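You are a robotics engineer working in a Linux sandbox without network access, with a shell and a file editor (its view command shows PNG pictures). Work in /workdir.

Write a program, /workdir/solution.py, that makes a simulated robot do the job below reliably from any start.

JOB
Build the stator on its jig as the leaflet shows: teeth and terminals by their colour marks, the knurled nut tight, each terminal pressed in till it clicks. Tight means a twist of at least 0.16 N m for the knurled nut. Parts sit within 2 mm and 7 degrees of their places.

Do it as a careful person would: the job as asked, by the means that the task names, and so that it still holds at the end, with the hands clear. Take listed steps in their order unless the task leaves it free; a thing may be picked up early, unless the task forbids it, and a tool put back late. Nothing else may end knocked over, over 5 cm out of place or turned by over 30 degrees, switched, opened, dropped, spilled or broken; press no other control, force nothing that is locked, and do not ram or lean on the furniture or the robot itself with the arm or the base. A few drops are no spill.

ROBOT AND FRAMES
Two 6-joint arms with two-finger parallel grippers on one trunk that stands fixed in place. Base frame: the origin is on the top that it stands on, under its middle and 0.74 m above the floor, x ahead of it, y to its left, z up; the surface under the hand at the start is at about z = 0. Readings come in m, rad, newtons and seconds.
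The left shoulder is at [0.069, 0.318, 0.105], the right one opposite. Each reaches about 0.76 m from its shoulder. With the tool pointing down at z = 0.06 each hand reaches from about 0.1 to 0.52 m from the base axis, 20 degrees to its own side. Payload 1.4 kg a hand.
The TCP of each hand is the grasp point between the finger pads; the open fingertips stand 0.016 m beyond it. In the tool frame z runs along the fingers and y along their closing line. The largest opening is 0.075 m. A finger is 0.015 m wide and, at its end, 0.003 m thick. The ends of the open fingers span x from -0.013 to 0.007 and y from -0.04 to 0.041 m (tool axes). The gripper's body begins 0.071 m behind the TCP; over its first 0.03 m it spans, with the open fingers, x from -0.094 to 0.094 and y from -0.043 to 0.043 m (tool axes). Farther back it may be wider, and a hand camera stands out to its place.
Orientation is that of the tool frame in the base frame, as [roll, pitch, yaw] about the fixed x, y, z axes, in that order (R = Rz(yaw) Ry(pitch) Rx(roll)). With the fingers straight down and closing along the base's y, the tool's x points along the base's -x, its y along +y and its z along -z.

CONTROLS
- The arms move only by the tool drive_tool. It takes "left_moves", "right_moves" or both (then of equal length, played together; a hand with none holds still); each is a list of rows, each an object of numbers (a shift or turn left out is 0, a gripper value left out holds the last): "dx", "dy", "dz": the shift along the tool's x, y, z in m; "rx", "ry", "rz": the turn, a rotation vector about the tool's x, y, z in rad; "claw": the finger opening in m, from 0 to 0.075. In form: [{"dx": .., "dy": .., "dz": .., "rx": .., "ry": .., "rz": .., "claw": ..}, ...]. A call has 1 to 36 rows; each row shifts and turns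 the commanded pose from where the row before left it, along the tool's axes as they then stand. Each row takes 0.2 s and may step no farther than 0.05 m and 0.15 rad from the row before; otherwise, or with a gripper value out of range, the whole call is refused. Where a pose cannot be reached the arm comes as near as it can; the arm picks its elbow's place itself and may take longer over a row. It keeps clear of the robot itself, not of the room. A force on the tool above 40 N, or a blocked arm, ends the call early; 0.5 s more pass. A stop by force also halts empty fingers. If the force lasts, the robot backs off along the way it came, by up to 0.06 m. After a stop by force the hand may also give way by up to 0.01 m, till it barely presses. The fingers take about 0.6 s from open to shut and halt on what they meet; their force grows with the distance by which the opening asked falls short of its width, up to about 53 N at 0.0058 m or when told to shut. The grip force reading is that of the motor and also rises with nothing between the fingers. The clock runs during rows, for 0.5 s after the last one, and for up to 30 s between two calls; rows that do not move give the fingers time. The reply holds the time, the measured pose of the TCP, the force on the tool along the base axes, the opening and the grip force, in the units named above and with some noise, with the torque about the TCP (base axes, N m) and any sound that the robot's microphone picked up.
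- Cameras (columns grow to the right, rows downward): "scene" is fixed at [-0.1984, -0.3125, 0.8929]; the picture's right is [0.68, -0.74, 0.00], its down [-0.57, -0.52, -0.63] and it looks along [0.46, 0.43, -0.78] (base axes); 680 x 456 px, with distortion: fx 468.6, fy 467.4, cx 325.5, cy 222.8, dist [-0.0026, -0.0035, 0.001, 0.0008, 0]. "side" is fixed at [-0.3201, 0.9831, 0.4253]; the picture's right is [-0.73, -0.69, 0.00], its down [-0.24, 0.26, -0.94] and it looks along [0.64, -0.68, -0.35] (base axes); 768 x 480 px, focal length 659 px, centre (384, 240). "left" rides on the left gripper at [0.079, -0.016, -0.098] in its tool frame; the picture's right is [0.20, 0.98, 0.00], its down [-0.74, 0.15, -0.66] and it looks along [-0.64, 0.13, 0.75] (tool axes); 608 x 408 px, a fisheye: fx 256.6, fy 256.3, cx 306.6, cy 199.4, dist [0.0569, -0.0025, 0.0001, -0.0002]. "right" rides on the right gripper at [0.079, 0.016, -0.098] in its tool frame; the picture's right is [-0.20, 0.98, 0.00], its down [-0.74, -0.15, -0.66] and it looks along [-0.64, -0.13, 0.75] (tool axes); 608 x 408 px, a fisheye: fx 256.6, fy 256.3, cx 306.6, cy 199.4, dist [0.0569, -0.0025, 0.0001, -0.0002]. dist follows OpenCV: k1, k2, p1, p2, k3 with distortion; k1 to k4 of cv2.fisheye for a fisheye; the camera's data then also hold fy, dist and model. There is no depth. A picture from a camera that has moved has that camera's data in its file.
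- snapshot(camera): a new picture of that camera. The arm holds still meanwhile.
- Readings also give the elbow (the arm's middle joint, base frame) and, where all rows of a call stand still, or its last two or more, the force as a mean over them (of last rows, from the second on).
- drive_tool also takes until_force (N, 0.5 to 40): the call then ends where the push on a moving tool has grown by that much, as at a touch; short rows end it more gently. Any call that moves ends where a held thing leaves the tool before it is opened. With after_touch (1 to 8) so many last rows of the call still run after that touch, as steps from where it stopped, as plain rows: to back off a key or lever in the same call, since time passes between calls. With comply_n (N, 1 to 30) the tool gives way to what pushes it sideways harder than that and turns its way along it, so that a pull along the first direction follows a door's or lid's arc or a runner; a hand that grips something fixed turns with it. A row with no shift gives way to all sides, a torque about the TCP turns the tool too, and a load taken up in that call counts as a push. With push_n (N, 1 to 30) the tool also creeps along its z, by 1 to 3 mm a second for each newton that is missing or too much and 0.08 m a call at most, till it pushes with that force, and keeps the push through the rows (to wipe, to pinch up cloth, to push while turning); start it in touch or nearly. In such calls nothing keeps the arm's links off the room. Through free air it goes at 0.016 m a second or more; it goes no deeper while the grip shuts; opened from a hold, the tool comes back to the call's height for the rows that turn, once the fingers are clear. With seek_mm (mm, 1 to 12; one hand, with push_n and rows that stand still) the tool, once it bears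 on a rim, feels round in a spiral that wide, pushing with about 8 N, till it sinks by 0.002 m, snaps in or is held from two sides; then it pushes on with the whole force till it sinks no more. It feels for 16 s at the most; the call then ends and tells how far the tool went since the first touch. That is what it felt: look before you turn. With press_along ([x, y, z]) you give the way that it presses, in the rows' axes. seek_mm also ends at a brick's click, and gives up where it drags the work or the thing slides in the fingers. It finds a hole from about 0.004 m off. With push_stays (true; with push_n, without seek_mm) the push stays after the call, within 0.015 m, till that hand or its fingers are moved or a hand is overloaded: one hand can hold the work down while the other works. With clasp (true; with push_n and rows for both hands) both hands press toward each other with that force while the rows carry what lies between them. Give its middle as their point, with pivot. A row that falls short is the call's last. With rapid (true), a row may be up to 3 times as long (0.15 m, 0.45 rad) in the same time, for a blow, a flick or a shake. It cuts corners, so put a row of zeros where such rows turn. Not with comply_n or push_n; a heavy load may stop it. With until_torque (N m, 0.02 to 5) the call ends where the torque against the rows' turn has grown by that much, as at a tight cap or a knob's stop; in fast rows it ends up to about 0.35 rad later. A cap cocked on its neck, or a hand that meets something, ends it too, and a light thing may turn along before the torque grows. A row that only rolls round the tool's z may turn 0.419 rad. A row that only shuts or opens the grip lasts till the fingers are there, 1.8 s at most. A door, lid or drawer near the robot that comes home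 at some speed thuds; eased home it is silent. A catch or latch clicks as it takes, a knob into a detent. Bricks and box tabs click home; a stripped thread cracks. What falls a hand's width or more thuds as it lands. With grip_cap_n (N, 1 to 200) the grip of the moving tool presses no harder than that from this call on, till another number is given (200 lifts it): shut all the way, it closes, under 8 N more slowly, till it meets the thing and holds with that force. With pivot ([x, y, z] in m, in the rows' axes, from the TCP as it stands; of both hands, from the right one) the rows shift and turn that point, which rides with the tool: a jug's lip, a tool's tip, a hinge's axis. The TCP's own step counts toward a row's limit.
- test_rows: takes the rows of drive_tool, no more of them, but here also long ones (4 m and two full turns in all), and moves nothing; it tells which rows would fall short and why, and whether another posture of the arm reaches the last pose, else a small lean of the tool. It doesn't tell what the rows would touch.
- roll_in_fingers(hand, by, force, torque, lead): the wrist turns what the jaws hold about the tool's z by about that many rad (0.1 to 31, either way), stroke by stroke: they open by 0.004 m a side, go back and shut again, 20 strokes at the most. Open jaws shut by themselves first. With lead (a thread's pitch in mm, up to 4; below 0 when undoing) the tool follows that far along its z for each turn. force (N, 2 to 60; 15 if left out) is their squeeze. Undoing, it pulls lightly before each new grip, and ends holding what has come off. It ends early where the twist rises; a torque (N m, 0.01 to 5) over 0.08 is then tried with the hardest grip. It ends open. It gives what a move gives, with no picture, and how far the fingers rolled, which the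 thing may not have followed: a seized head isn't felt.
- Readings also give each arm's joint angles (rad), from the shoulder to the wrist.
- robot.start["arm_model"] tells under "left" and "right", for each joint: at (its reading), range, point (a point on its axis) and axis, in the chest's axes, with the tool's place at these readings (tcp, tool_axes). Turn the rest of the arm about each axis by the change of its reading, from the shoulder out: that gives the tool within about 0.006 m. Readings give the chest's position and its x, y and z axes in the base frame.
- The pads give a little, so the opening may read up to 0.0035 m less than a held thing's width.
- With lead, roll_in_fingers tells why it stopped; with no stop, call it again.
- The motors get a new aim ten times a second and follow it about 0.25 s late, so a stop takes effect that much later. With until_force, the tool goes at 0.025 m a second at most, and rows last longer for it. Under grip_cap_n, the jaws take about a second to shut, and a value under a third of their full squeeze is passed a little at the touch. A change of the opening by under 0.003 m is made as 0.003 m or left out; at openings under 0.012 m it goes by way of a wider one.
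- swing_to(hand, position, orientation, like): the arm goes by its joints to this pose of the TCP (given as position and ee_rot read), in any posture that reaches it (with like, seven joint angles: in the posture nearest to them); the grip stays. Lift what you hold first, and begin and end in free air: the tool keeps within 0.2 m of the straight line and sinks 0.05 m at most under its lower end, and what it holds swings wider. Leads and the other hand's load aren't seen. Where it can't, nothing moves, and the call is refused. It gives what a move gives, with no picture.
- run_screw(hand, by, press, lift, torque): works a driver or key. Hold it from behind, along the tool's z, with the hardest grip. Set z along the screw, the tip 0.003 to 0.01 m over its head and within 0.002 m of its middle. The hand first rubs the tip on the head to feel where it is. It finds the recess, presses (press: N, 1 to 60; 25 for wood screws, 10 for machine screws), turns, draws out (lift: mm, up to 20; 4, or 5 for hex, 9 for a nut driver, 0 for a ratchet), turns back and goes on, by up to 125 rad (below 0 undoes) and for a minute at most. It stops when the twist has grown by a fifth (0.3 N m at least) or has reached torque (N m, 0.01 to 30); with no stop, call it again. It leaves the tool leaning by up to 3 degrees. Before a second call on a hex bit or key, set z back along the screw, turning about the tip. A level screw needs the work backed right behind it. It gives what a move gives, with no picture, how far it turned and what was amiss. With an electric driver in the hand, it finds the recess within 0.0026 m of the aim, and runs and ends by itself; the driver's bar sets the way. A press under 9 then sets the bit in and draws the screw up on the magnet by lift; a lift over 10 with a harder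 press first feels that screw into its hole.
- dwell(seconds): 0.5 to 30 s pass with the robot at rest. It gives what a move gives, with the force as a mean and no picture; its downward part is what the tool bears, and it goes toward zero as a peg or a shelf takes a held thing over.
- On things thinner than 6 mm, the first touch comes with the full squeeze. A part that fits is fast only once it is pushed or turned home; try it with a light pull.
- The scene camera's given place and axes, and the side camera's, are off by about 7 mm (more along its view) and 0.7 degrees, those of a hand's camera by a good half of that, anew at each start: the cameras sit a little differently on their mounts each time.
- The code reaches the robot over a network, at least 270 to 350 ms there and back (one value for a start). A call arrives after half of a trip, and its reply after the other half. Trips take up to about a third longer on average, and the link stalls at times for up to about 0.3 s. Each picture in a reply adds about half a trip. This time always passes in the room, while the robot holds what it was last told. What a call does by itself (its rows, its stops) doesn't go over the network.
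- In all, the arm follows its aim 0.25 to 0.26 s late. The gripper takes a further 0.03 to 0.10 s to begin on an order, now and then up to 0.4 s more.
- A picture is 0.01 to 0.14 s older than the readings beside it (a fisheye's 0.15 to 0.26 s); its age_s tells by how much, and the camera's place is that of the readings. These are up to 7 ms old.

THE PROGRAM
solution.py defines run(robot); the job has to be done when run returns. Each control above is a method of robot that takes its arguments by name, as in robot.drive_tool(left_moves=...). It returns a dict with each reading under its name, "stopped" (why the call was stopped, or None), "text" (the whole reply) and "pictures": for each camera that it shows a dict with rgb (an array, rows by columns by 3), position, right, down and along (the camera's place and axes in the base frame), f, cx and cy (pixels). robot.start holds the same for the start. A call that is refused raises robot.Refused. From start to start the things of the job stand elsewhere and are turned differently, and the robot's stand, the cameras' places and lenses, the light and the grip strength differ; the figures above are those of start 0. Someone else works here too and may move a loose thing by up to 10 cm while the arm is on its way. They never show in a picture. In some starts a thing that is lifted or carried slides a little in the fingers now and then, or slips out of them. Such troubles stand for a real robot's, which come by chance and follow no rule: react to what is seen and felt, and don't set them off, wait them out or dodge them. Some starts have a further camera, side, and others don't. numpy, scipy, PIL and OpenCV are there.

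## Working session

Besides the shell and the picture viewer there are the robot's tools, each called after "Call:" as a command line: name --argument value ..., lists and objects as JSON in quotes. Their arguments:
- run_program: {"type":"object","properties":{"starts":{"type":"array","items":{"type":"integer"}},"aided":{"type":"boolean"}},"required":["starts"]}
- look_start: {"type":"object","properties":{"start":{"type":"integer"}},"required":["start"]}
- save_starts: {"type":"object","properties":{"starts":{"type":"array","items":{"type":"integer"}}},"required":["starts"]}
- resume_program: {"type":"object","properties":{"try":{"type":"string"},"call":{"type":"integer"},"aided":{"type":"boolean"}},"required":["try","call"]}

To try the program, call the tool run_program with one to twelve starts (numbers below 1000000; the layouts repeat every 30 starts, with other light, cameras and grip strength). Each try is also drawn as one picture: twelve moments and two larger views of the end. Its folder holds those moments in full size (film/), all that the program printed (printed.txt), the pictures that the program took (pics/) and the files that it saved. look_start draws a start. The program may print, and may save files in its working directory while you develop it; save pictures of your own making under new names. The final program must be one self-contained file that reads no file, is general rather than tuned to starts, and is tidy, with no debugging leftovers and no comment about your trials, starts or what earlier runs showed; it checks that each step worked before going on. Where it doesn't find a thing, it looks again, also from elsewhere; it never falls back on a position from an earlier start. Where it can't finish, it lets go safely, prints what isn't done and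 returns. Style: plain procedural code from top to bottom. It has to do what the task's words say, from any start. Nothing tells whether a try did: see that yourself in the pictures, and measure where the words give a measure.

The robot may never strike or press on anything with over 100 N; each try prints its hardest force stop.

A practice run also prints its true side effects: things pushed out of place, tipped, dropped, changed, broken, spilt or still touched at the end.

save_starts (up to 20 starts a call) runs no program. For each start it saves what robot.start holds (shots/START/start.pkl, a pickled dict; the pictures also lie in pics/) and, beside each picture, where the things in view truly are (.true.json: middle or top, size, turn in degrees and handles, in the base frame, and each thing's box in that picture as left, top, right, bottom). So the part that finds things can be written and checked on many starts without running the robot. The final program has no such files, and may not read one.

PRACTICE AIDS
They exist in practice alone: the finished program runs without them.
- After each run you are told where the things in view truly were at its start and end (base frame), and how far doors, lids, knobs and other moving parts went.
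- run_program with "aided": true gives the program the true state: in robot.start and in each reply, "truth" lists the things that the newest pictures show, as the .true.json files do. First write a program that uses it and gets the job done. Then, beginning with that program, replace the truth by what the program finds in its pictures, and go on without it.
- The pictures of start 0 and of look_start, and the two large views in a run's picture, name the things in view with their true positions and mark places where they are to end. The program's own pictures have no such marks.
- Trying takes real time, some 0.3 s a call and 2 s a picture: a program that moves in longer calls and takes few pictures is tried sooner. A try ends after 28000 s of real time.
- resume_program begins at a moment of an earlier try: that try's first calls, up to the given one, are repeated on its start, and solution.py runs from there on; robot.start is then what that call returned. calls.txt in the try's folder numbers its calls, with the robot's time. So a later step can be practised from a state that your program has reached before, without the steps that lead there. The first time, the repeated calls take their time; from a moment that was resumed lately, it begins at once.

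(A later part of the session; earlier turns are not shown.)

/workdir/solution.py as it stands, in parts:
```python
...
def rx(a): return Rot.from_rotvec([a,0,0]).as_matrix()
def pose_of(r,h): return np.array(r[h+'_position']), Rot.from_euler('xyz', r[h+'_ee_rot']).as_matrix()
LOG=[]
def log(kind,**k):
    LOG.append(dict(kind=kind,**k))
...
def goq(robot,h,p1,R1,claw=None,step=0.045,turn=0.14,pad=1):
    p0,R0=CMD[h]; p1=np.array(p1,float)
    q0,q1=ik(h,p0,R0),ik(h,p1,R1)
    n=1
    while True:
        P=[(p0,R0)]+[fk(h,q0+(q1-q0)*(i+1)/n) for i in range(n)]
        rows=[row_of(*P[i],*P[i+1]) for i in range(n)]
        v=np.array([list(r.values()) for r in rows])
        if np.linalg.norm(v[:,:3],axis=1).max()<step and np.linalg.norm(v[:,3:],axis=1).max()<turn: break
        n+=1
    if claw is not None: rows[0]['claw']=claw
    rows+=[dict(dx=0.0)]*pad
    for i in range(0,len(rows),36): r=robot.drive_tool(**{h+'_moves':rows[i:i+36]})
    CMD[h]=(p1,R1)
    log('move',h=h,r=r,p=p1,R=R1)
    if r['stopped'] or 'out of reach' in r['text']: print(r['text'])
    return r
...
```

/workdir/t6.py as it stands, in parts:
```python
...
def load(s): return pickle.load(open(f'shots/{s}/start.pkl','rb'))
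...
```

View /workdir/v/h.png

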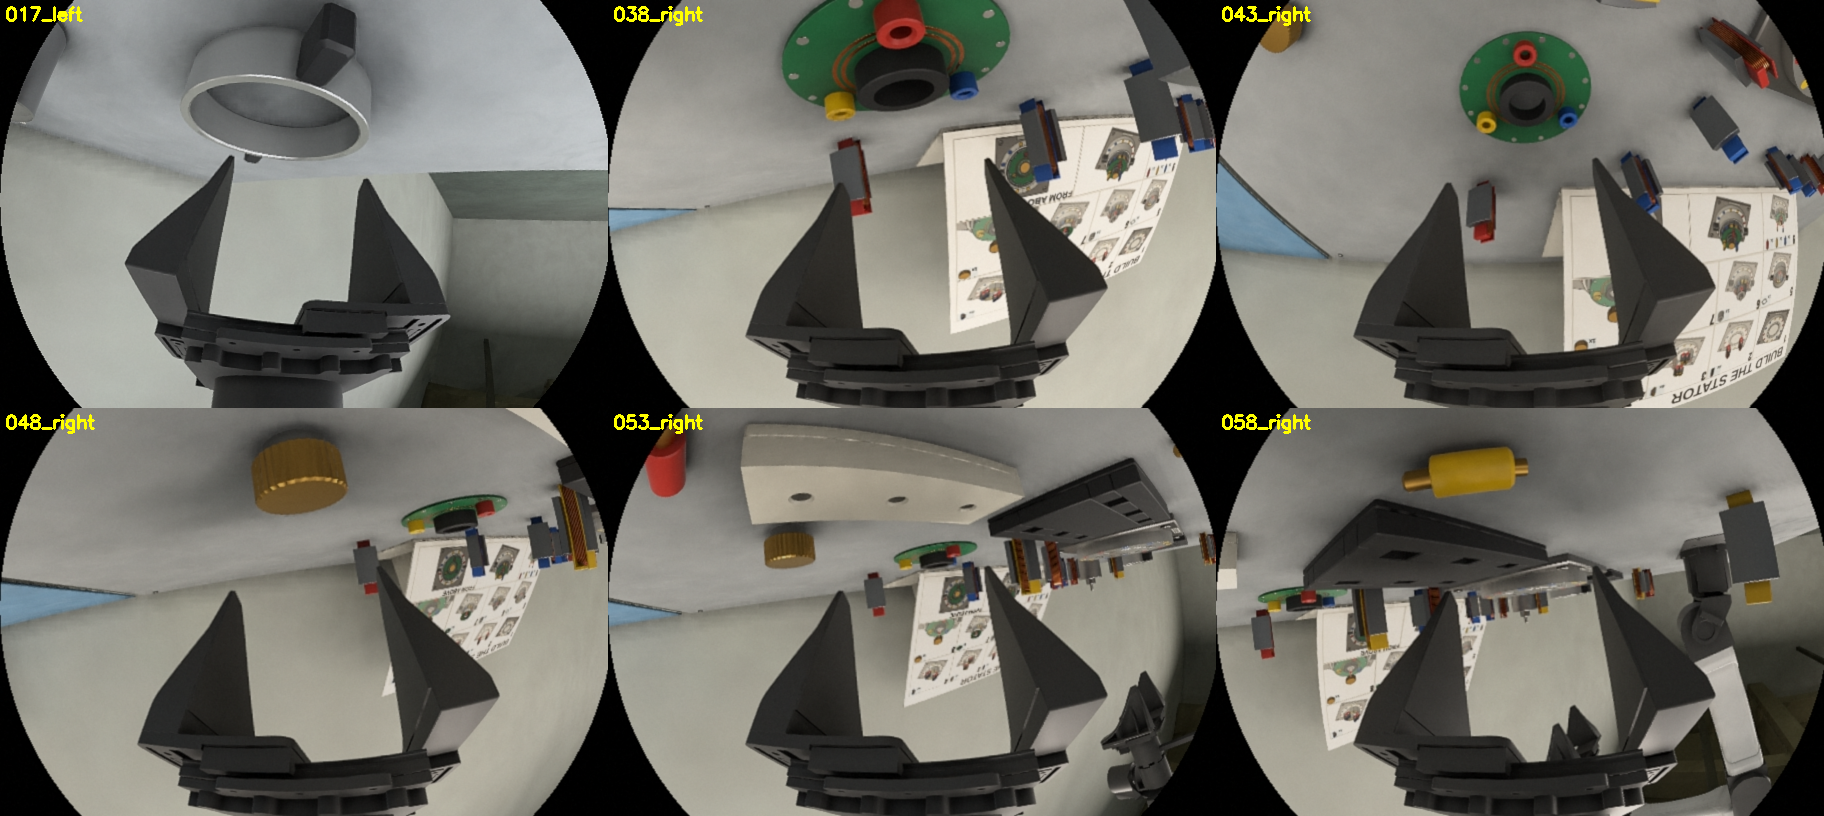

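View /workdir/v/top0.png

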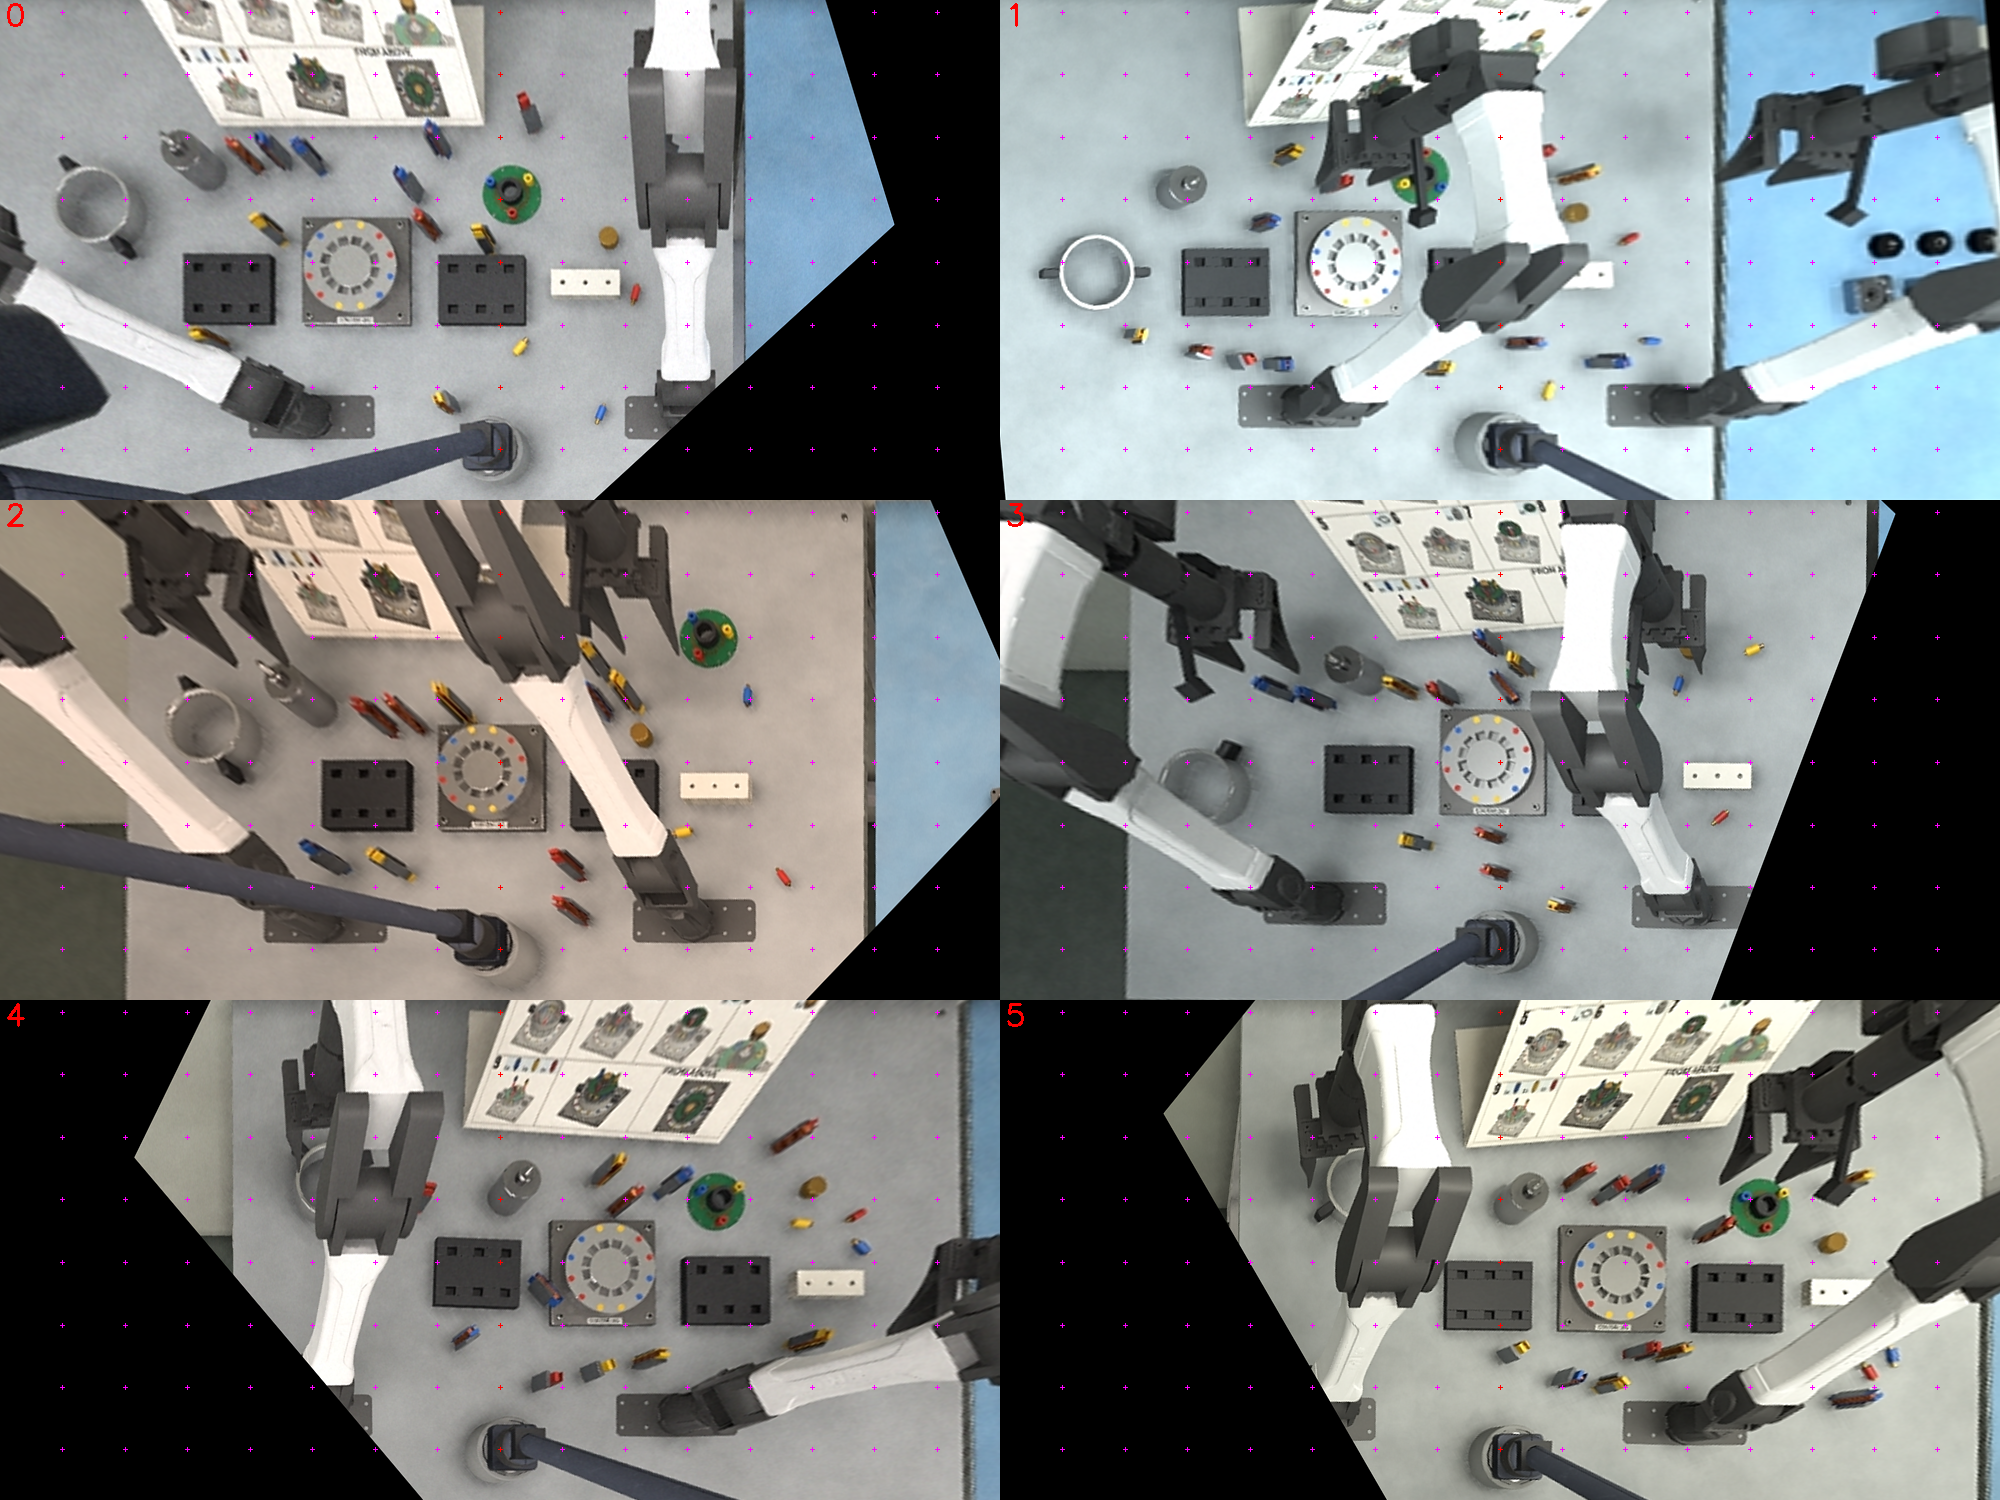

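```bash
cd /workdir && cat t8.py; cat t6.py; ls v
```

```text
import sys; sys.path.insert(0,'dev')
from dots import *
O=pickle.load(open(sys.argv[1]+'/dots.pkl','rb'))
O=[o for o in O if o['ok'].sum()>=9]
CR={}
for h in SIDE:
    Rs=[pose_of(o['r'],h)[1].T@o['c']['R'] for o in O if o['h']==h]
    CR[h]=Rot.from_matrix(np.array(Rs)).mean().as_matrix()
def grav(h,q):
    p,R,p2,p3,p4,w=fk(h,q,True); s=SIDE[h]
    a=rz(-s*q[0])@[0,1,0]; a5=rz(-s*q[0])@ry(q[1]+q[2]+q[3]-np.pi)@[s,0,0]
    g=w+R@[0.005,0,0.06]
    ms=[((p2+p3)/2,1.3),((p3+p4)/2,1.0),(p4,0.45),(w,0.4),(g,0.7)]
    def T(o,ax,k): return sum(np.cross(c-o,[0,0,-9.81*m])@ax for c,m in ms[k:])
    return np.array([0,T(p2,a,0),T(p3,a,1),T(p4,a,3),T(w,a5,4),0])
for o in O:
    o['qq']=ik(o['h'],o['c']['p']-o['c']['R']@CR[o['h']].T@CAMP[o['h']],o['c']['R']@CR[o['h']].T)
    o['g']=grav(o['h'],o['qq']); o['lag']=ik(o['h'],*o['cmd'])-o['qq']
N=40
def model(o,x,mode):
    h=o['h']; a=x[7:7+N] if h=='left' else x[7+N:]
    q=o['qq']+a[:6]
    if 'g' in mode: q=q+a[12:18]*o['g']
    if 'b' in mode: q=q+a[18:24]*np.tanh(o['lag']/0.002)
    if 's' in mode: q=q+a[24:30]*(o['qq']-[0.8,0,1.6,1.2,1.5,0])
    p,R=fk(h,q)
    if 'B' in mode:
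        b=np.array([0.06,0.3*SIDE[h],0]); Q=Rot.from_rotvec([a[30],a[31],0]).as_matrix(); p=b+Q@(p-b)+a[32:35]; R=Q@R
    c=dict(o['c']); c['p']=p+R@(CAMP[h]+a[6:9]); c['R']=R@Rot.from_rotvec(a[9:12]).as_matrix()@CR[h]
    if 'L' in mode: c['f']*=1+a[35]; c['fy']*=1+a[36]; c['cx']+=a[37]*250; c['cy']+=a[38]*250; c['dist']=c['dist']+[a[39],0,0,0]
    return c
def dots(x,mode):
    D=np.stack([x[4]*np.cos(ANG+x[3]),x[4]*np.sin(ANG+x[3]),0*ANG],1)
    if 't' in mode: D=Rot.from_rotvec([x[5],x[6],0]).apply(D)
    return D+x[:3]
def res(x,mode,prior=True):
    D=dots(x,mode)
    r=[(proj(model(o,x,mode),D[o['ok']])-o['uv'][o['ok']]).ravel() for o in O]
    if not prior: return r
    return np.concatenate(r+[x[5:]*3])
for mode in sys.argv[2:]:
    x=np.r_[0.28,0.015,0.02,0,0.0665,0,0,np.zeros(2*N)]
    s=least_squares(res,x,args=(mode,),max_nfev=15); x=s.x
    print(mode,'rms px',np.sqrt(np.mean(np.concatenate(res(x,mode,False))**2)),'jig',x[:7])
    for a in (x[7:7+N],x[7+N:]):
        print('  off',np.degrees(a[:6]).round(2),'camp',(a[6:9]*1e3).round(1),'camr',np.degrees(a[9:12]).round(2),*(['g',np.degrees(a[12:18]).round(3)]*('g' in mode)),*(['b',np.degrees(a[18:24]).round(2)]*('b' in mode)),*(['s',a[24:30].round(3)]*('s' in mode)),*(['B',np.degrees(a[30:32]).round(2),a[32:35]*1e3]*('B' in mode)),*(['L',a[35:40]]*('L' in mode)))
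for o,r in zip(O,res(x,mode,False)):
        D=dots(x,mode); c=model(o,x,mode);h=o['h']
        y=least_squares(lambda y:(proj(moved(c,y),D[o['ok']])-o['uv'][o['ok']]).ravel(),np.zeros(6)).x; c2=moved(c,y)
        f=lambda c:ik(h,c['p']-c['R']@CR[h].T@CAMP[h],c['R']@CR[h].T)
        print(h[0],np.sqrt(np.mean(r**2)).round(2),'dq',np.degrees(f(c2)-f(c)).round(2),'lag',np.degrees(o['lag']).round(2))
import sys; sys.path.insert(0,'dev')
from base import *
from cam import *
def load(s): return pickle.load(open(f'shots/{s}/start.pkl','rb'))
def top(s,z=0.01,res=0.0016):
    d=load(s);p=d['pictures']['scene'];c=cam_of(p)
    xs=np.arange(0.72,-0.08,-res);ys=np.arange(0.8,-0.8,-res)
    P=np.stack(np.broadcast_arrays(xs[:,None],ys[None,:],z),-1)
    m=proj(c,P).astype(np.float32)
    im=cv2.remap(p['rgb'][:,:,::-1],m[...,0],m[...,1],cv2.INTER_CUBIC)
    for x in np.arange(0,0.71,0.1):
        for y in np.arange(-0.7,0.71,0.1):
            cv2.drawMarker(im,(int((0.8-y)/res),int((0.72-x)/res)),(255,0,255) if abs(y)>0.01 else (0,0,255),0,5)
    cv2.putText(im,str(s),(5,25),0,1,(0,0,255),2)
    return im
for g in range(5):
    ims=[top(s) for s in range(g*6,g*6+6)]
    cv2.imwrite(f'v/top{g}.png',np.vstack([np.hstack(ims[i:i+2]) for i in (0,2,4)]))
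h.png
h2.png
sc0.png
sc1.png
sc2.png
sc3.png
sc4.png
top0.png
top1.png
top2.png
top3.png
top4.png
```

```bash
mkdir -p /workdir/src && cd /workdir && cat > dev/k.py <<'EOF'
import numpy as np, cv2, pickle, time
from scipy.optimize import least_squares
from scipy.spatial.transform import Rotation
np.set_printoptions(precision=4, suppress=True, linewidth=200)
SIDE = {'left': 1.0, 'right': -1.0}
def turn(axis, angle):
    c, s = np.cos(angle), np.sin(angle)
    T = np.zeros(np.shape(angle) + (4, 4)) + np.eye(4)
    i, j = (axis + 1) % 3, (axis + 2) % 3
    T[..., i, i], T[..., i, j], T[..., j, i], T[..., j, j] = c, -s, s, c
    return T
def rx(a): return turn(0, a)
def ry(a): return turn(1, a)
def rz(a): return turn(2, a)
def shift(x=0.0, y=0.0, z=0.0):
    p = np.stack(np.broadcast_arrays(x, y, z), -1)
    T = np.zeros(p.shape[:-1] + (4, 4)) + np.eye(4)
    T[..., :3, 3] = p
    return T
def twist(v):
    T = shift(*v[:3]); T[:3, :3] = Rotation.from_rotvec(v[3:6]).as_matrix()
    return T
def untwist(T):
    return np.concatenate([T[..., :3, 3], Rotation.from_matrix(T[..., :3, :3]).as_rotvec()], -1)
inv = np.linalg.inv
def apply(T, P):
    return P @ np.swapaxes(T[..., :3, :3], -1, -2) + (T[..., None, :3, 3] if T.ndim > 2 else T[:3, 3])
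DOWN = ry(np.pi)
QLO=np.array([-2.583,-1.536,0.035,-1.536,0.035,-2.059]); QHI=np.array([3.019,2.059,3.054,1.536,3.107,2.059])
WRIST = shift(0.044, 0, 0.1662)
def links(h, q):
    s = SIDE[h]; q = np.moveaxis(q, -1, 0)
    A = shift(0.06, 0.3 * s, 0.105) @ rz(-s * q[0]) @ shift(0.02) @ ry(q[1])
    B = A @ shift(z=0.264) @ ry(q[2] - np.pi / 2)
    C = B @ shift(0.245, 0, 0.06) @ ry(q[3] - np.pi / 2)
    D = C @ shift(z=-0.074) @ rx(s * (q[4] - np.pi / 2))
    return A, B, C, D, D @ rz(s * q[5]) @ DOWN @ WRIST
def fk(h, q): return links(h, q)[-1]
def ik(h, T):
    s = SIDE[h]; W = shift(-0.06, -0.3 * s, -0.105) @ T @ inv(WRIST)
    x, y, z = np.moveaxis(W[..., :3, 3], -1, 0)
    az = np.arctan2(y, x); M = rz(-az) @ W @ DOWN
    pitch = np.arctan2(M[..., 0, 2], M[..., 2, 2])
    r, z = np.hypot(x, y) - 0.02 + 0.074 * np.sin(pitch), z + 0.074 * np.cos(pitch)
    a, b, d = 0.264, np.hypot(0.245, 0.06), np.hypot(r, z)
    with np.errstate(invalid='ignore'):
        q2 = np.arctan2(r, z) - np.arccos((a * a + d * d - b * b) / (2 * a * d))
        q3 = np.arccos((d * d - a * a - b * b) / (2 * a * b)) + np.arctan2(0.06, 0.245)
    return np.stack([-s * az, q2, q3, pitch + np.pi - q2 - q3, np.pi / 2 - s * np.arcsin(np.clip(M[..., 1, 2], -1, 1)),
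                     s * np.arctan2(M[..., 1, 0], M[..., 1, 1])], -1)
def slack(q): return np.nan_to_num(np.minimum(q - QLO, QHI - q).min(-1), nan=-1.0)
def read_pose(r, h):
    T = shift(*r[h + '_position']); T[:3, :3] = Rotation.from_euler('xyz', r[h + '_ee_rot']).as_matrix()
    return T
def mount0(h):
    s=SIDE[h]; T=shift(0.0787,-0.0162*s,-0.0979)
    R=np.array([[0.2027*s,0.9792,0],[-0.739,0.153*s,-0.656],[-0.6425,0.133*s,0.7545]]).T
    T[:3,:3]=Rotation.from_matrix(R).as_matrix(); return T
LENS=dict(f=256.6,fy=256.3,cx=306.6,cy=199.4,dist=[0.0569,-0.0025,0.0001,-0.0002])
def project(X,L=LENS):
    r=np.hypot(X[...,0],X[...,1])+1e-12; th=np.arctan2(r,X[...,2]); k=L['dist']; t2=th*th
    d=th*(1+t2*(k[0]+t2*(k[1]+t2*(k[2]+t2*k[3]))))/r
    return np.stack([L['f']*X[...,0]*d+L['cx'],L['fy']*X[...,1]*d+L['cy']],-1)
def unproject(uv,L=LENS):
    x=(uv[...,0]-L['cx'])/L['f']; y=(uv[...,1]-L['cy'])/L['fy']; k=L['dist']
    d=np.hypot(x,y)+1e-12; th=d
    for _ in range(8):
        t2=th*th; th=d/(1+t2*(k[0]+t2*(k[1]+t2*(k[2]+t2*k[3]))))
    return np.stack([x/d*np.sin(th),y/d*np.sin(th),np.cos(th)],-1)
def on_plane(C,uv,z):
    d=unproject(uv)@C[:3,:3].T; return C[:3,3]+d*((z-C[2,3])/np.minimum(d[...,2],-1e-3))[...,None]
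def cam_pose(p):
    T=shift(*p['position']); T[:3,:3]=Rotation.from_matrix(np.array([p['right'],p['down'],p['along']]).T).as_matrix(); return T
DOTC=np.array([1,2,2,0,0,1,1,2,2,0,0,1]); ANG=np.radians(15+30*np.arange(12))
DOTS=np.stack([0.065*np.cos(ANG),0.065*np.sin(ANG),0*ANG],1)
def colours(rgb):
    f=rgb.astype(np.float32); r,g,b=f[...,0],f[...,1],f[...,2]; s=f.max(-1)+15
    return [(r-np.maximum(g,b)-np.abs(g-b))/s,(np.minimum(r,g)-b-np.abs(r-g)*0.5)/s,(b-r)/s]
def blobs(rgb):
    out=[]
    for k,m in enumerate(colours(rgb)):
        n,lab,st,ce=cv2.connectedComponentsWithStats((m>(0.15,0.15,0.3)[k]).astype(np.uint8))
        for i in range(1,n):
            x,y,w,h,a=st[i]
            if 6<a<700 and a>0.5*w*h and x>1 and y>1 and x+w<606 and y+h<406:
                sub=m[y-2:y+h+2,x-2:x+w+2]; wt=np.clip(sub/np.percentile(sub[lab[y-2:y+h+2,x-2:x+w+2]==i],80)*1.6-0.3,0,1)
                yy,xx=np.mgrid[y-2:y+h+2,x-2:x+w+2]
                out.append((k,(wt*xx).sum()/wt.sum(),(wt*yy).sum()/wt.sum(),wt.sum()))
    return np.array(out).reshape(-1,4)
def find_jig(rgb,C,least=7):
    B=blobs(rgb); P=on_plane(C,B[:,1:3],0.023)
    V=(P[:,None]-DOTS)[(B[:,:1]==DOTC)&(np.linalg.norm(P-C[:3,3],axis=1)<0.7)[:,None]]
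    if len(V)<least: return None
    votes=np.exp(-((V[:,None]-V)**2).sum(-1)/0.009**2).sum(1); best=None
    for _ in range(3):
        J=shift(*V[votes.argmax()]); votes[np.linalg.norm(V-J[:3,3],axis=1)<0.02]=0
        J=inv(C)@J; px=256/np.linalg.norm(J[:3,3])
        for tol in (0.013*px,0.007*px,2.0,1.0):
            d=np.linalg.norm(project(apply(J,DOTS))[:,None]-B[:,1:3],axis=2)+1e3*(DOTC[:,None]!=B[:,0])
            ok=d.min(1)<tol; uv=B[d.argmin(1),1:3]
            if ok.sum()<5: break
            s=least_squares(lambda x:np.r_[(project(apply(J@twist(x),DOTS[ok]))-uv[ok]).ravel(),x[3:]*tol],np.zeros(6),loss='soft_l1',f_scale=0.1*tol); J=J@twist(s.x)
        else:
            if ok.sum()>=least and (C@J)[2,2]>0.98 and (best is None or ok.sum()>best[1].sum()): best=(J,ok,uv,np.sqrt(np.mean(s.fun[:-3]**2)))
    return best
CMD={}; LOG=[]
def row_of(A,B): return dict(zip(('dx','dy','dz','rx','ry','rz'),map(float,untwist(inv(A)@B))))
def rows_q(h,q0,q1,n=1):
    while True:
        T=fk(h,np.linspace(q0,q1,n+1)); v=untwist(inv(T[:-1])@T[1:])
        if np.linalg.norm(v[:,:3],axis=1).max()<0.048 and np.linalg.norm(v[:,3:],axis=1).max()<0.145: return [row_of(a,b) for a,b in zip(T,T[1:])]
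        n+=1
def go(robot,claw=None,pad=1,**Q):
    rows={h:rows_q(h,ik(h,CMD[h]),q) for h,q in Q.items()}; n=max(map(len,rows.values()))
    rows={h:rows_q(h,ik(h,CMD[h]),q,n)+[dict(dx=0.0)]*pad for h,q in Q.items()}
    for h in Q:
        if claw is not None: rows[h][0]['claw']=claw
        CMD[h]=fk(h,Q[h])
    for i in range(0,n+pad,36): r=robot.drive_tool(**{h+'_moves':rows[h][i:i+36] for h in Q})
    if r['stopped'] or 'out of reach' in r['text']: print(r['text'])
    return r
def snap(robot,h,r,**k):
    s=robot.snapshot(camera=h); e=dict(h=h,r=r,pic=s['pictures'][h],truth=s.get('truth'),cmd=CMD[h],**k); LOG.append(e); return e
def polar(h,az,r,z,tilt=0.0):
    return ik(h,shift(0.06,0.3*SIDE[h],z)@rz(az*SIDE[h])@shift(r)@ry(-tilt)@DOWN)
EOF
cat > dev/e5.py <<'EOF'
BALLS=np.array([[0.002,0.04,0.012,0.008],[0.002,-0.04,0.012,0.008],[-0.085,0.045,-0.06,0.02],[-0.085,-0.045,-0.06,0.02],[0,0.05,-0.05,0.02],[0,-0.05,-0.05,0.02],[-0.044,0,-0.12,0.035],[-0.044,0,-0.19,0.035],[0.085,0,-0.105,0.03]])
def free(h,q):
    L=links(h,q); P=np.concatenate([apply(L[-1],BALLS[:,:3]),L[2][...,None,:3,3]],-2); r=np.r_[BALLS[:,3],0.04]
    return ((P[...,2]-r>0.125)&(P[...,0]+r<0.45)&(P[...,0]-r>0.07)&(P[...,1]*SIDE[h]-r>-0.15)&(np.hypot(P[...,0]-0.06,P[...,1]-0.3*SIDE[h])-r>0.08)).all(-1)
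def calib_views(h,J,n):
    rng=np.random.default_rng(0); az=np.arctan2(J[1,3]-0.3*SIDE[h],J[0,3]-0.06)
    q=rng.uniform([-SIDE[h]*az-0.8,-0.6,0.5,-0.2,0.8,-1.9],[-SIDE[h]*az+0.8,1.0,2.3,1.48,2.35,1.9],(40000,6))
    q=q[free(h,q)]; T=fk(h,q); C=T@mount0(h); X=apply(inv(C)@J,DOTS); U=project(X); d=np.linalg.norm(X.mean(1),axis=1)
    ok=(U[...,1]<150).all(1)&(U[...,1]>20).all(1)&(np.abs(U[...,0]-306)<200).all(1)&(C[:,2,3]>0.5*d)&(T[:,2,2]<-0.6)
    ok&=d<max(0.33,np.sort(d[ok])[min(100,ok.sum()-1)]); q=q[ok]; print(h,'cands',len(q),d[ok].min(),d[ok].max())
    S=[q[np.linalg.norm(q-q.mean(0),axis=1).argmin()]]
    while len(S)<n: S.append(q[np.linalg.norm((q[:,None]-np.array(S))*[1,1,1,1,1.3,0.5],axis=2).min(1).argmax()])
    return S[0],sorted(S,key=lambda q:q[5])
def run(robot):
    t0=time.time()
    for h in SIDE: CMD[h]=read_pose(robot.start,h)
    up={}
    for h in SIDE:
        q=ik(h,CMD[h]); up[h]=polar(h,-q[0],0.2,0.17)
    go(robot,**up)
    found=[]
    for a,b in (((-1.2,0.16,0.16),(1.2,0.16,0.16)),((-0.4,0.16,0.16),(0.4,0.16,0.16)),((0.4,0.16,0.16),(-0.4,0.16,0.16)),((1.2,0.16,0.16),(-1.2,0.16,0.16)),((1.2,0.3,0.21,0.3),(-1.0,0.3,0.21,0.3)),((0.45,0.3,0.21,0.3),(-0.3,0.3,0.21,0.3)),((-0.3,0.3,0.21,0.3),(0.45,0.3,0.21,0.3)),((-1.0,0.3,0.21,0.3),(1.2,0.3,0.21,0.3))):
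        r=go(robot,left=polar('left',*a),right=polar('right',*b))
        for h in SIDE:
            e=snap(robot,h,r,name='survey'); C=cam_pose(e['pic']); m=find_jig(e['pic']['rgb'],C)
            if m: found.append((C@m[0])[:3,3])
    J=shift(*np.median(found,0)[:2],0.023); print('jig',len(found),J[:3,3])
    for h in SIDE:
        go(robot,left=polar('left',0.8,0.25,0.2,0.3),right=polar('right',0.8,0.25,0.2,0.3))
        mid,S=calib_views(h,J,9); go(robot,**{h:mid})
        for q in S:
            if not free(h,np.linspace(ik(h,CMD[h]),q,12)).all():
                if not free(h,np.linspace(mid,q,12)).all(): print('skip'); continue
                go(robot,**{h:mid})
            r=go(robot,**{h:q}); snap(robot,h,r,name='calib')
        go(robot,**{h:mid})
    go(robot,left=polar('left',0.8,0.25,0.2,0.3),right=polar('right',0.8,0.25,0.2,0.3))
    h='left' if J[1,3]>0 else 'right'; az=np.arctan2(J[1,3]-0.3*SIDE[h],J[0,3]-0.06)
    T=shift(J[0,3],J[1,3],0.115)@rz(az)@DOWN; r=go(robot,**{h:ik(h,T)})
    def err(r): E=read_pose(r,h); return np.r_[(E[:3,3]-T[:3,3])*1000,np.degrees(untwist(E@inv(T))[3:])].round(2)
    def seq(poses):
        rows=[row_of(a,b) for a,b in zip([CMD[h]]+poses,poses)]; CMD[h]=poses[-1]
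        return robot.drive_tool(**{h+'_moves':rows})
    print('arrive',err(r))
    for i in range(5):
        r=seq([fk(h,ik(h,CMD[h])+ik(h,T)-ik(h,read_pose(r,h)))]); print('corr',err(r),np.degrees(ik(h,read_pose(r,h))-ik(h,T)).round(2),r[h+'_ft_force'])
    q0=ik(h,T)
    for amp in (0.012,0.02):
        r=seq([fk(h,q0+amp*a) for a in (1,1,-.8,-.8,.6,.6,-.45,-.45,.3,.3,-.15,-.15,0)]); print('dither',amp,err(r),np.degrees(ik(h,read_pose(r,h))-q0).round(2),r[h+'_ft_force'])
    for a in (1,2,3,4,5,6,5,4,3,2,1,0):
        r=seq([fk(h,q0+0.002*a)]); print('step',round(np.degrees(0.002*a),2),np.degrees(ik(h,read_pose(r,h))-q0).round(2),r[h+'_ft_force'])
    pickle.dump(LOG,open('log.pkl','wb')); print('real',time.time()-t0,'sim',r['t'])
EOF
cat dev/k.py dev/e5.py > solution.py
cat > t13.py <<'EOF'
exec(open('solution.py').read())
import glob
for run in ('005_start2','007_start0'):
  for e in pickle.load(open(f'runs/{run}/log.pkl','rb'))[:60]:
    if e['kind']!='snap': continue
    p=list(e['s']['pictures'].values())[0]; C=cam_pose(p); t=time.time(); m=find_jig(p['rgb'],C)
    print(None if m is None else ((C@m[0])[:3,3],m[1].sum(),round(m[3],3)),round(time.time()-t,2))
for y in (-0.2,0,0.24):
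  for h in SIDE: print(np.array(calib_views(h,shift(0.29,y,0.023),9)[1]).round(2))
for h in SIDE:
  for a in ((0,0.2,0.17),(1.2,0.16,0.16),(-1,0.3,0.21,0.3),(0.8,0.25,0.2,0.3)): q=polar(h,*a); print(q,slack(q),fk(h,q)[:3,3],free(h,q))
EOF
python3 t13.py
```

```text
(array([0.3042, 0.0238, 0.0223]), np.int64(7), np.float64(0.244)) 0.03
None 0.01
(array([0.3039, 0.0166, 0.0412]), np.int64(12), np.float64(0.062)) 0.03
None 0.01
(array([ 0.2774, -0.0113,  0.049 ]), np.int64(10), np.float64(0.05)) 0.04
(array([ 0.2917, -0.0053,  0.0417]), np.int64(11), np.float64(0.052)) 0.03
(array([ 0.2835, -0.006 ,  0.0379]), np.int64(8), np.float64(0.063)) 0.03
(array([0.2999, 0.0099, 0.0394]), np.int64(12), np.float64(0.059)) 0.03
(array([ 0.2919, -0.0057,  0.0459]), np.int64(10), np.float64(0.035)) 0.04
(array([ 0.2946, -0.0002,  0.0441]), np.int64(12), np.float64(0.047)) 0.04
(array([ 0.2899, -0.006 ,  0.0373]), np.int64(8), np.float64(0.042)) 0.03
(array([0.3032, 0.0075, 0.0562]), np.int64(12), np.float64(0.055)) 0.04
(array([ 0.2932, -0.0083,  0.0476]), np.int64(12), np.float64(0.064)) 0.04
(array([ 0.2908, -0.0014,  0.0326]), np.int64(12), np.float64(0.056)) 0.03
(array([0.2988, 0.0026, 0.0323]), np.int64(11), np.float64(0.059)) 0.03
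(array([ 0.289 , -0.0053,  0.0556]), np.int64(12), np.float64(0.047)) 0.03
(array([0.2993, 0.0178, 0.0316]), np.int64(9), np.float64(0.037)) 0.03
(array([ 0.2885, -0.0087,  0.0628]), np.int64(12), np.float64(0.054)) 0.03
(array([ 0.2839, -0.0074,  0.0487]), np.int64(12), np.float64(0.049)) 0.03
(array([ 0.2877, -0.0017,  0.0427]), np.int64(9), np.float64(0.056)) 0.03
(array([0.2974, 0.0102, 0.0332]), np.int64(10), np.float64(0.06)) 0.03
(array([ 0.2815, -0.0089,  0.0468]), np.int64(12), np.float64(0.043)) 0.03
(array([0.2952, 0.0039, 0.0333]), np.int64(7), np.float64(0.036)) 0.03
(array([ 0.289 , -0.0048,  0.0447]), np.int64(11), np.float64(0.034)) 0.04
(array([0.2977, 0.0061, 0.0398]), np.int64(12), np.float64(0.037)) 0.03
(array([0.2968, 0.0096, 0.0428]), np.int64(12), np.float64(0.048)) 0.04
(array([ 0.2948, -0.0042,  0.0552]), np.int64(10), np.float64(0.032)) 0.03
(array([ 0.2931, -0.0045,  0.0411]), np.int64(11), np.float64(0.038)) 0.03
(array([ 0.2854, -0.0068,  0.0339]), np.int64(11), np.float64(0.043)) 0.03
None 0.01
None 0.01
None 0.01
None 0.01
(array([0.2975, 0.218 , 0.0207]), np.int64(10), np.float64(0.074)) 0.03
(array([0.2932, 0.2179, 0.0181]), np.int64(11), np.float64(0.078)) 0.02
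(array([0.2973, 0.2233, 0.0184]), np.int64(11), np.float64(0.102)) 0.02
None 0.01
None 0.01
None 0.01
None 0.01
None 0.01
left cands 100 0.2845102516193338 0.4347343706627474
[[ 1.04  0.17  1.49  0.95  1.41 -1.77]
 [ 1.19 -0.32  2.16  0.5   1.54 -1.61]
 [ 0.56  0.24  1.22  1.21  0.96 -1.09]
 [ 1.37  0.11  1.28  1.21  2.16 -0.2 ]
 [ 1.19 -0.03  1.48  1.11  1.45 -0.19]
 [ 0.94 -0.41  2.07  0.64  1.18  0.28]
 [ 0.73  0.66  0.7   1.46  0.96  0.71]
 [ 0.59 -0.07  1.83  0.81  0.84  1.78]
 [ 1.04  0.09  1.45  0.96  1.5   1.86]]
right cands 27 0.24741048194345835 0.37686434282857934
[[-0.37 -0.09  1.74  1.27  0.99 -1.69]
 [ 1.14 -0.4   1.98  1.12  2.02 -1.57]
 [ 0.67 -0.01  1.32  1.46  1.84 -1.37]
 [ 0.17 -0.4   1.82  1.44  1.34 -0.63]
 [ 0.63 -0.32  1.74  1.38  2.02 -0.54]
 [ 0.43 -0.49  2.    1.18  1.54  0.67]
 [-0.31 -0.24  1.54  1.47  1.19  1.18]
 [ 0.78 -0.47  1.79  1.34  1.92  1.38]
 [ 0.07 -0.18  1.63  1.4   1.58  1.72]]
left cands 100 0.2649815288222968 0.3920330748701389
[[ 0.24 -0.21  1.97  1.45  0.84 -1.84]
 [ 1.02 -0.46  2.19  0.76  1.58 -1.47]
 [ 1.26 -0.02  1.52  1.28  2.09 -0.61]
 [ 0.49 -0.18  1.61  1.35  1.35 -0.44]
 [ 1.04  0.08  1.17  1.42  1.33  0.29]
 [ 0.39  0.13  1.35  1.44  0.92  0.42]
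 [ 1.04 -0.27  1.94  0.85  1.85  1.28]
 [ 0.85  0.27  1.14  1.41  1.72  1.81]
 [ 0.37 -0.23  2.03  0.89  1.21  1.84]]
right cands 100 0.26498152882229675 0.39203307487013883
[[ 0.24 -0.21  1.97  1.45  0.84 -1.84]
 [ 1.02 -0.46  2.19  0.76  1.58 -1.47]
 [ 1.26 -0.02  1.52  1.28  2.09 -0.61]
 [ 0.49 -0.18  1.61  1.35  1.35 -0.44]
 [ 1.04  0.08  1.17  1.42  1.33  0.29]
 [ 0.39  0.13  1.35  1.44  0.92  0.42]
 [ 1.04 -0.27  1.94  0.85  1.85  1.28]
 [ 0.85  0.27  1.14  1.41  1.72  1.81]
 [ 0.37 -0.23  2.03  0.89  1.21  1.84]]
left cands 31 0.25782318075661775 0.36532084171650203
[[ 0.84  0.07  1.7   1.43  1.8  -1.85]
 [-0.53 -0.09  1.74  1.27  0.99 -1.69]
 [ 0.25  0.13  1.45  1.41  1.56 -1.3 ]
 [-0.43 -0.24  1.8   1.46  1.33 -0.59]
 [ 0.48 -0.32  1.74  1.38  2.02 -0.54]
 [ 0.17 -0.21  1.82  1.35  1.48 -0.14]
 [ 0.97 -0.15  1.76  1.42  1.86  0.38]
 [ 0.63 -0.47  1.79  1.34  1.92  1.38]
 [-0.46 -0.23  1.86  1.47  1.33  1.89]]
right cands 100 0.31137831648033476 0.4645706094766271
[[ 1.2  -0.47  2.02  0.82  1.63 -1.82]
 [ 1.2   0.21  0.95  1.32  1.67 -1.56]
 [ 0.79  0.47  0.92  1.13  1.18 -1.06]
 [ 1.05  0.17  1.69  0.42  1.58 -0.79]
 [ 1.04 -0.06  1.42  1.2   1.19 -0.3 ]
 [ 1.3  -0.1   1.83  0.67  2.05  0.31]
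 [ 0.75  0.66  0.7   1.46  0.96  0.71]
 [ 0.62 -0.07  1.83  0.81  0.84  1.78]
 [ 1.07  0.09  1.45  0.96  1.5   1.86]]
[-0.     -0.0935  1.7358  1.4993  1.5708  0.    ] 0.03666341039585874 [0.26 0.3  0.17] True
[-1.2    -0.2494  1.9036  1.4873  1.5708  0.    ] 0.04867255623403022 [0.118  0.4491 0.16  ] False
[ 1.      0.0498  1.4225  1.3693  1.5708 -0.    ] 0.16670708140742985 [0.2221 0.0476 0.21  ] True
[-0.8    -0.1495  1.6527  1.3384  1.5708  0.    ] 0.1975661805926212 [0.2342 0.4793 0.2   ] True
[ 0.     -0.0935  1.7358  1.4993  1.5708 -0.    ] 0.03666341039585874 [ 0.26 -0.3   0.17] True
[-1.2    -0.2494  1.9036  1.4873  1.5708  0.    ] 0.04867255623403022 [ 0.118  -0.4491  0.16  ] False
[ 1.      0.0498  1.4225  1.3693  1.5708 -0.    ] 0.16670708140742985 [ 0.2221 -0.0476  0.21  ] True
[-0.8    -0.1495  1.6527  1.3384  1.5708  0.    ] 0.1975661805926212 [ 0.2342 -0.4793  0.2   ] True
```

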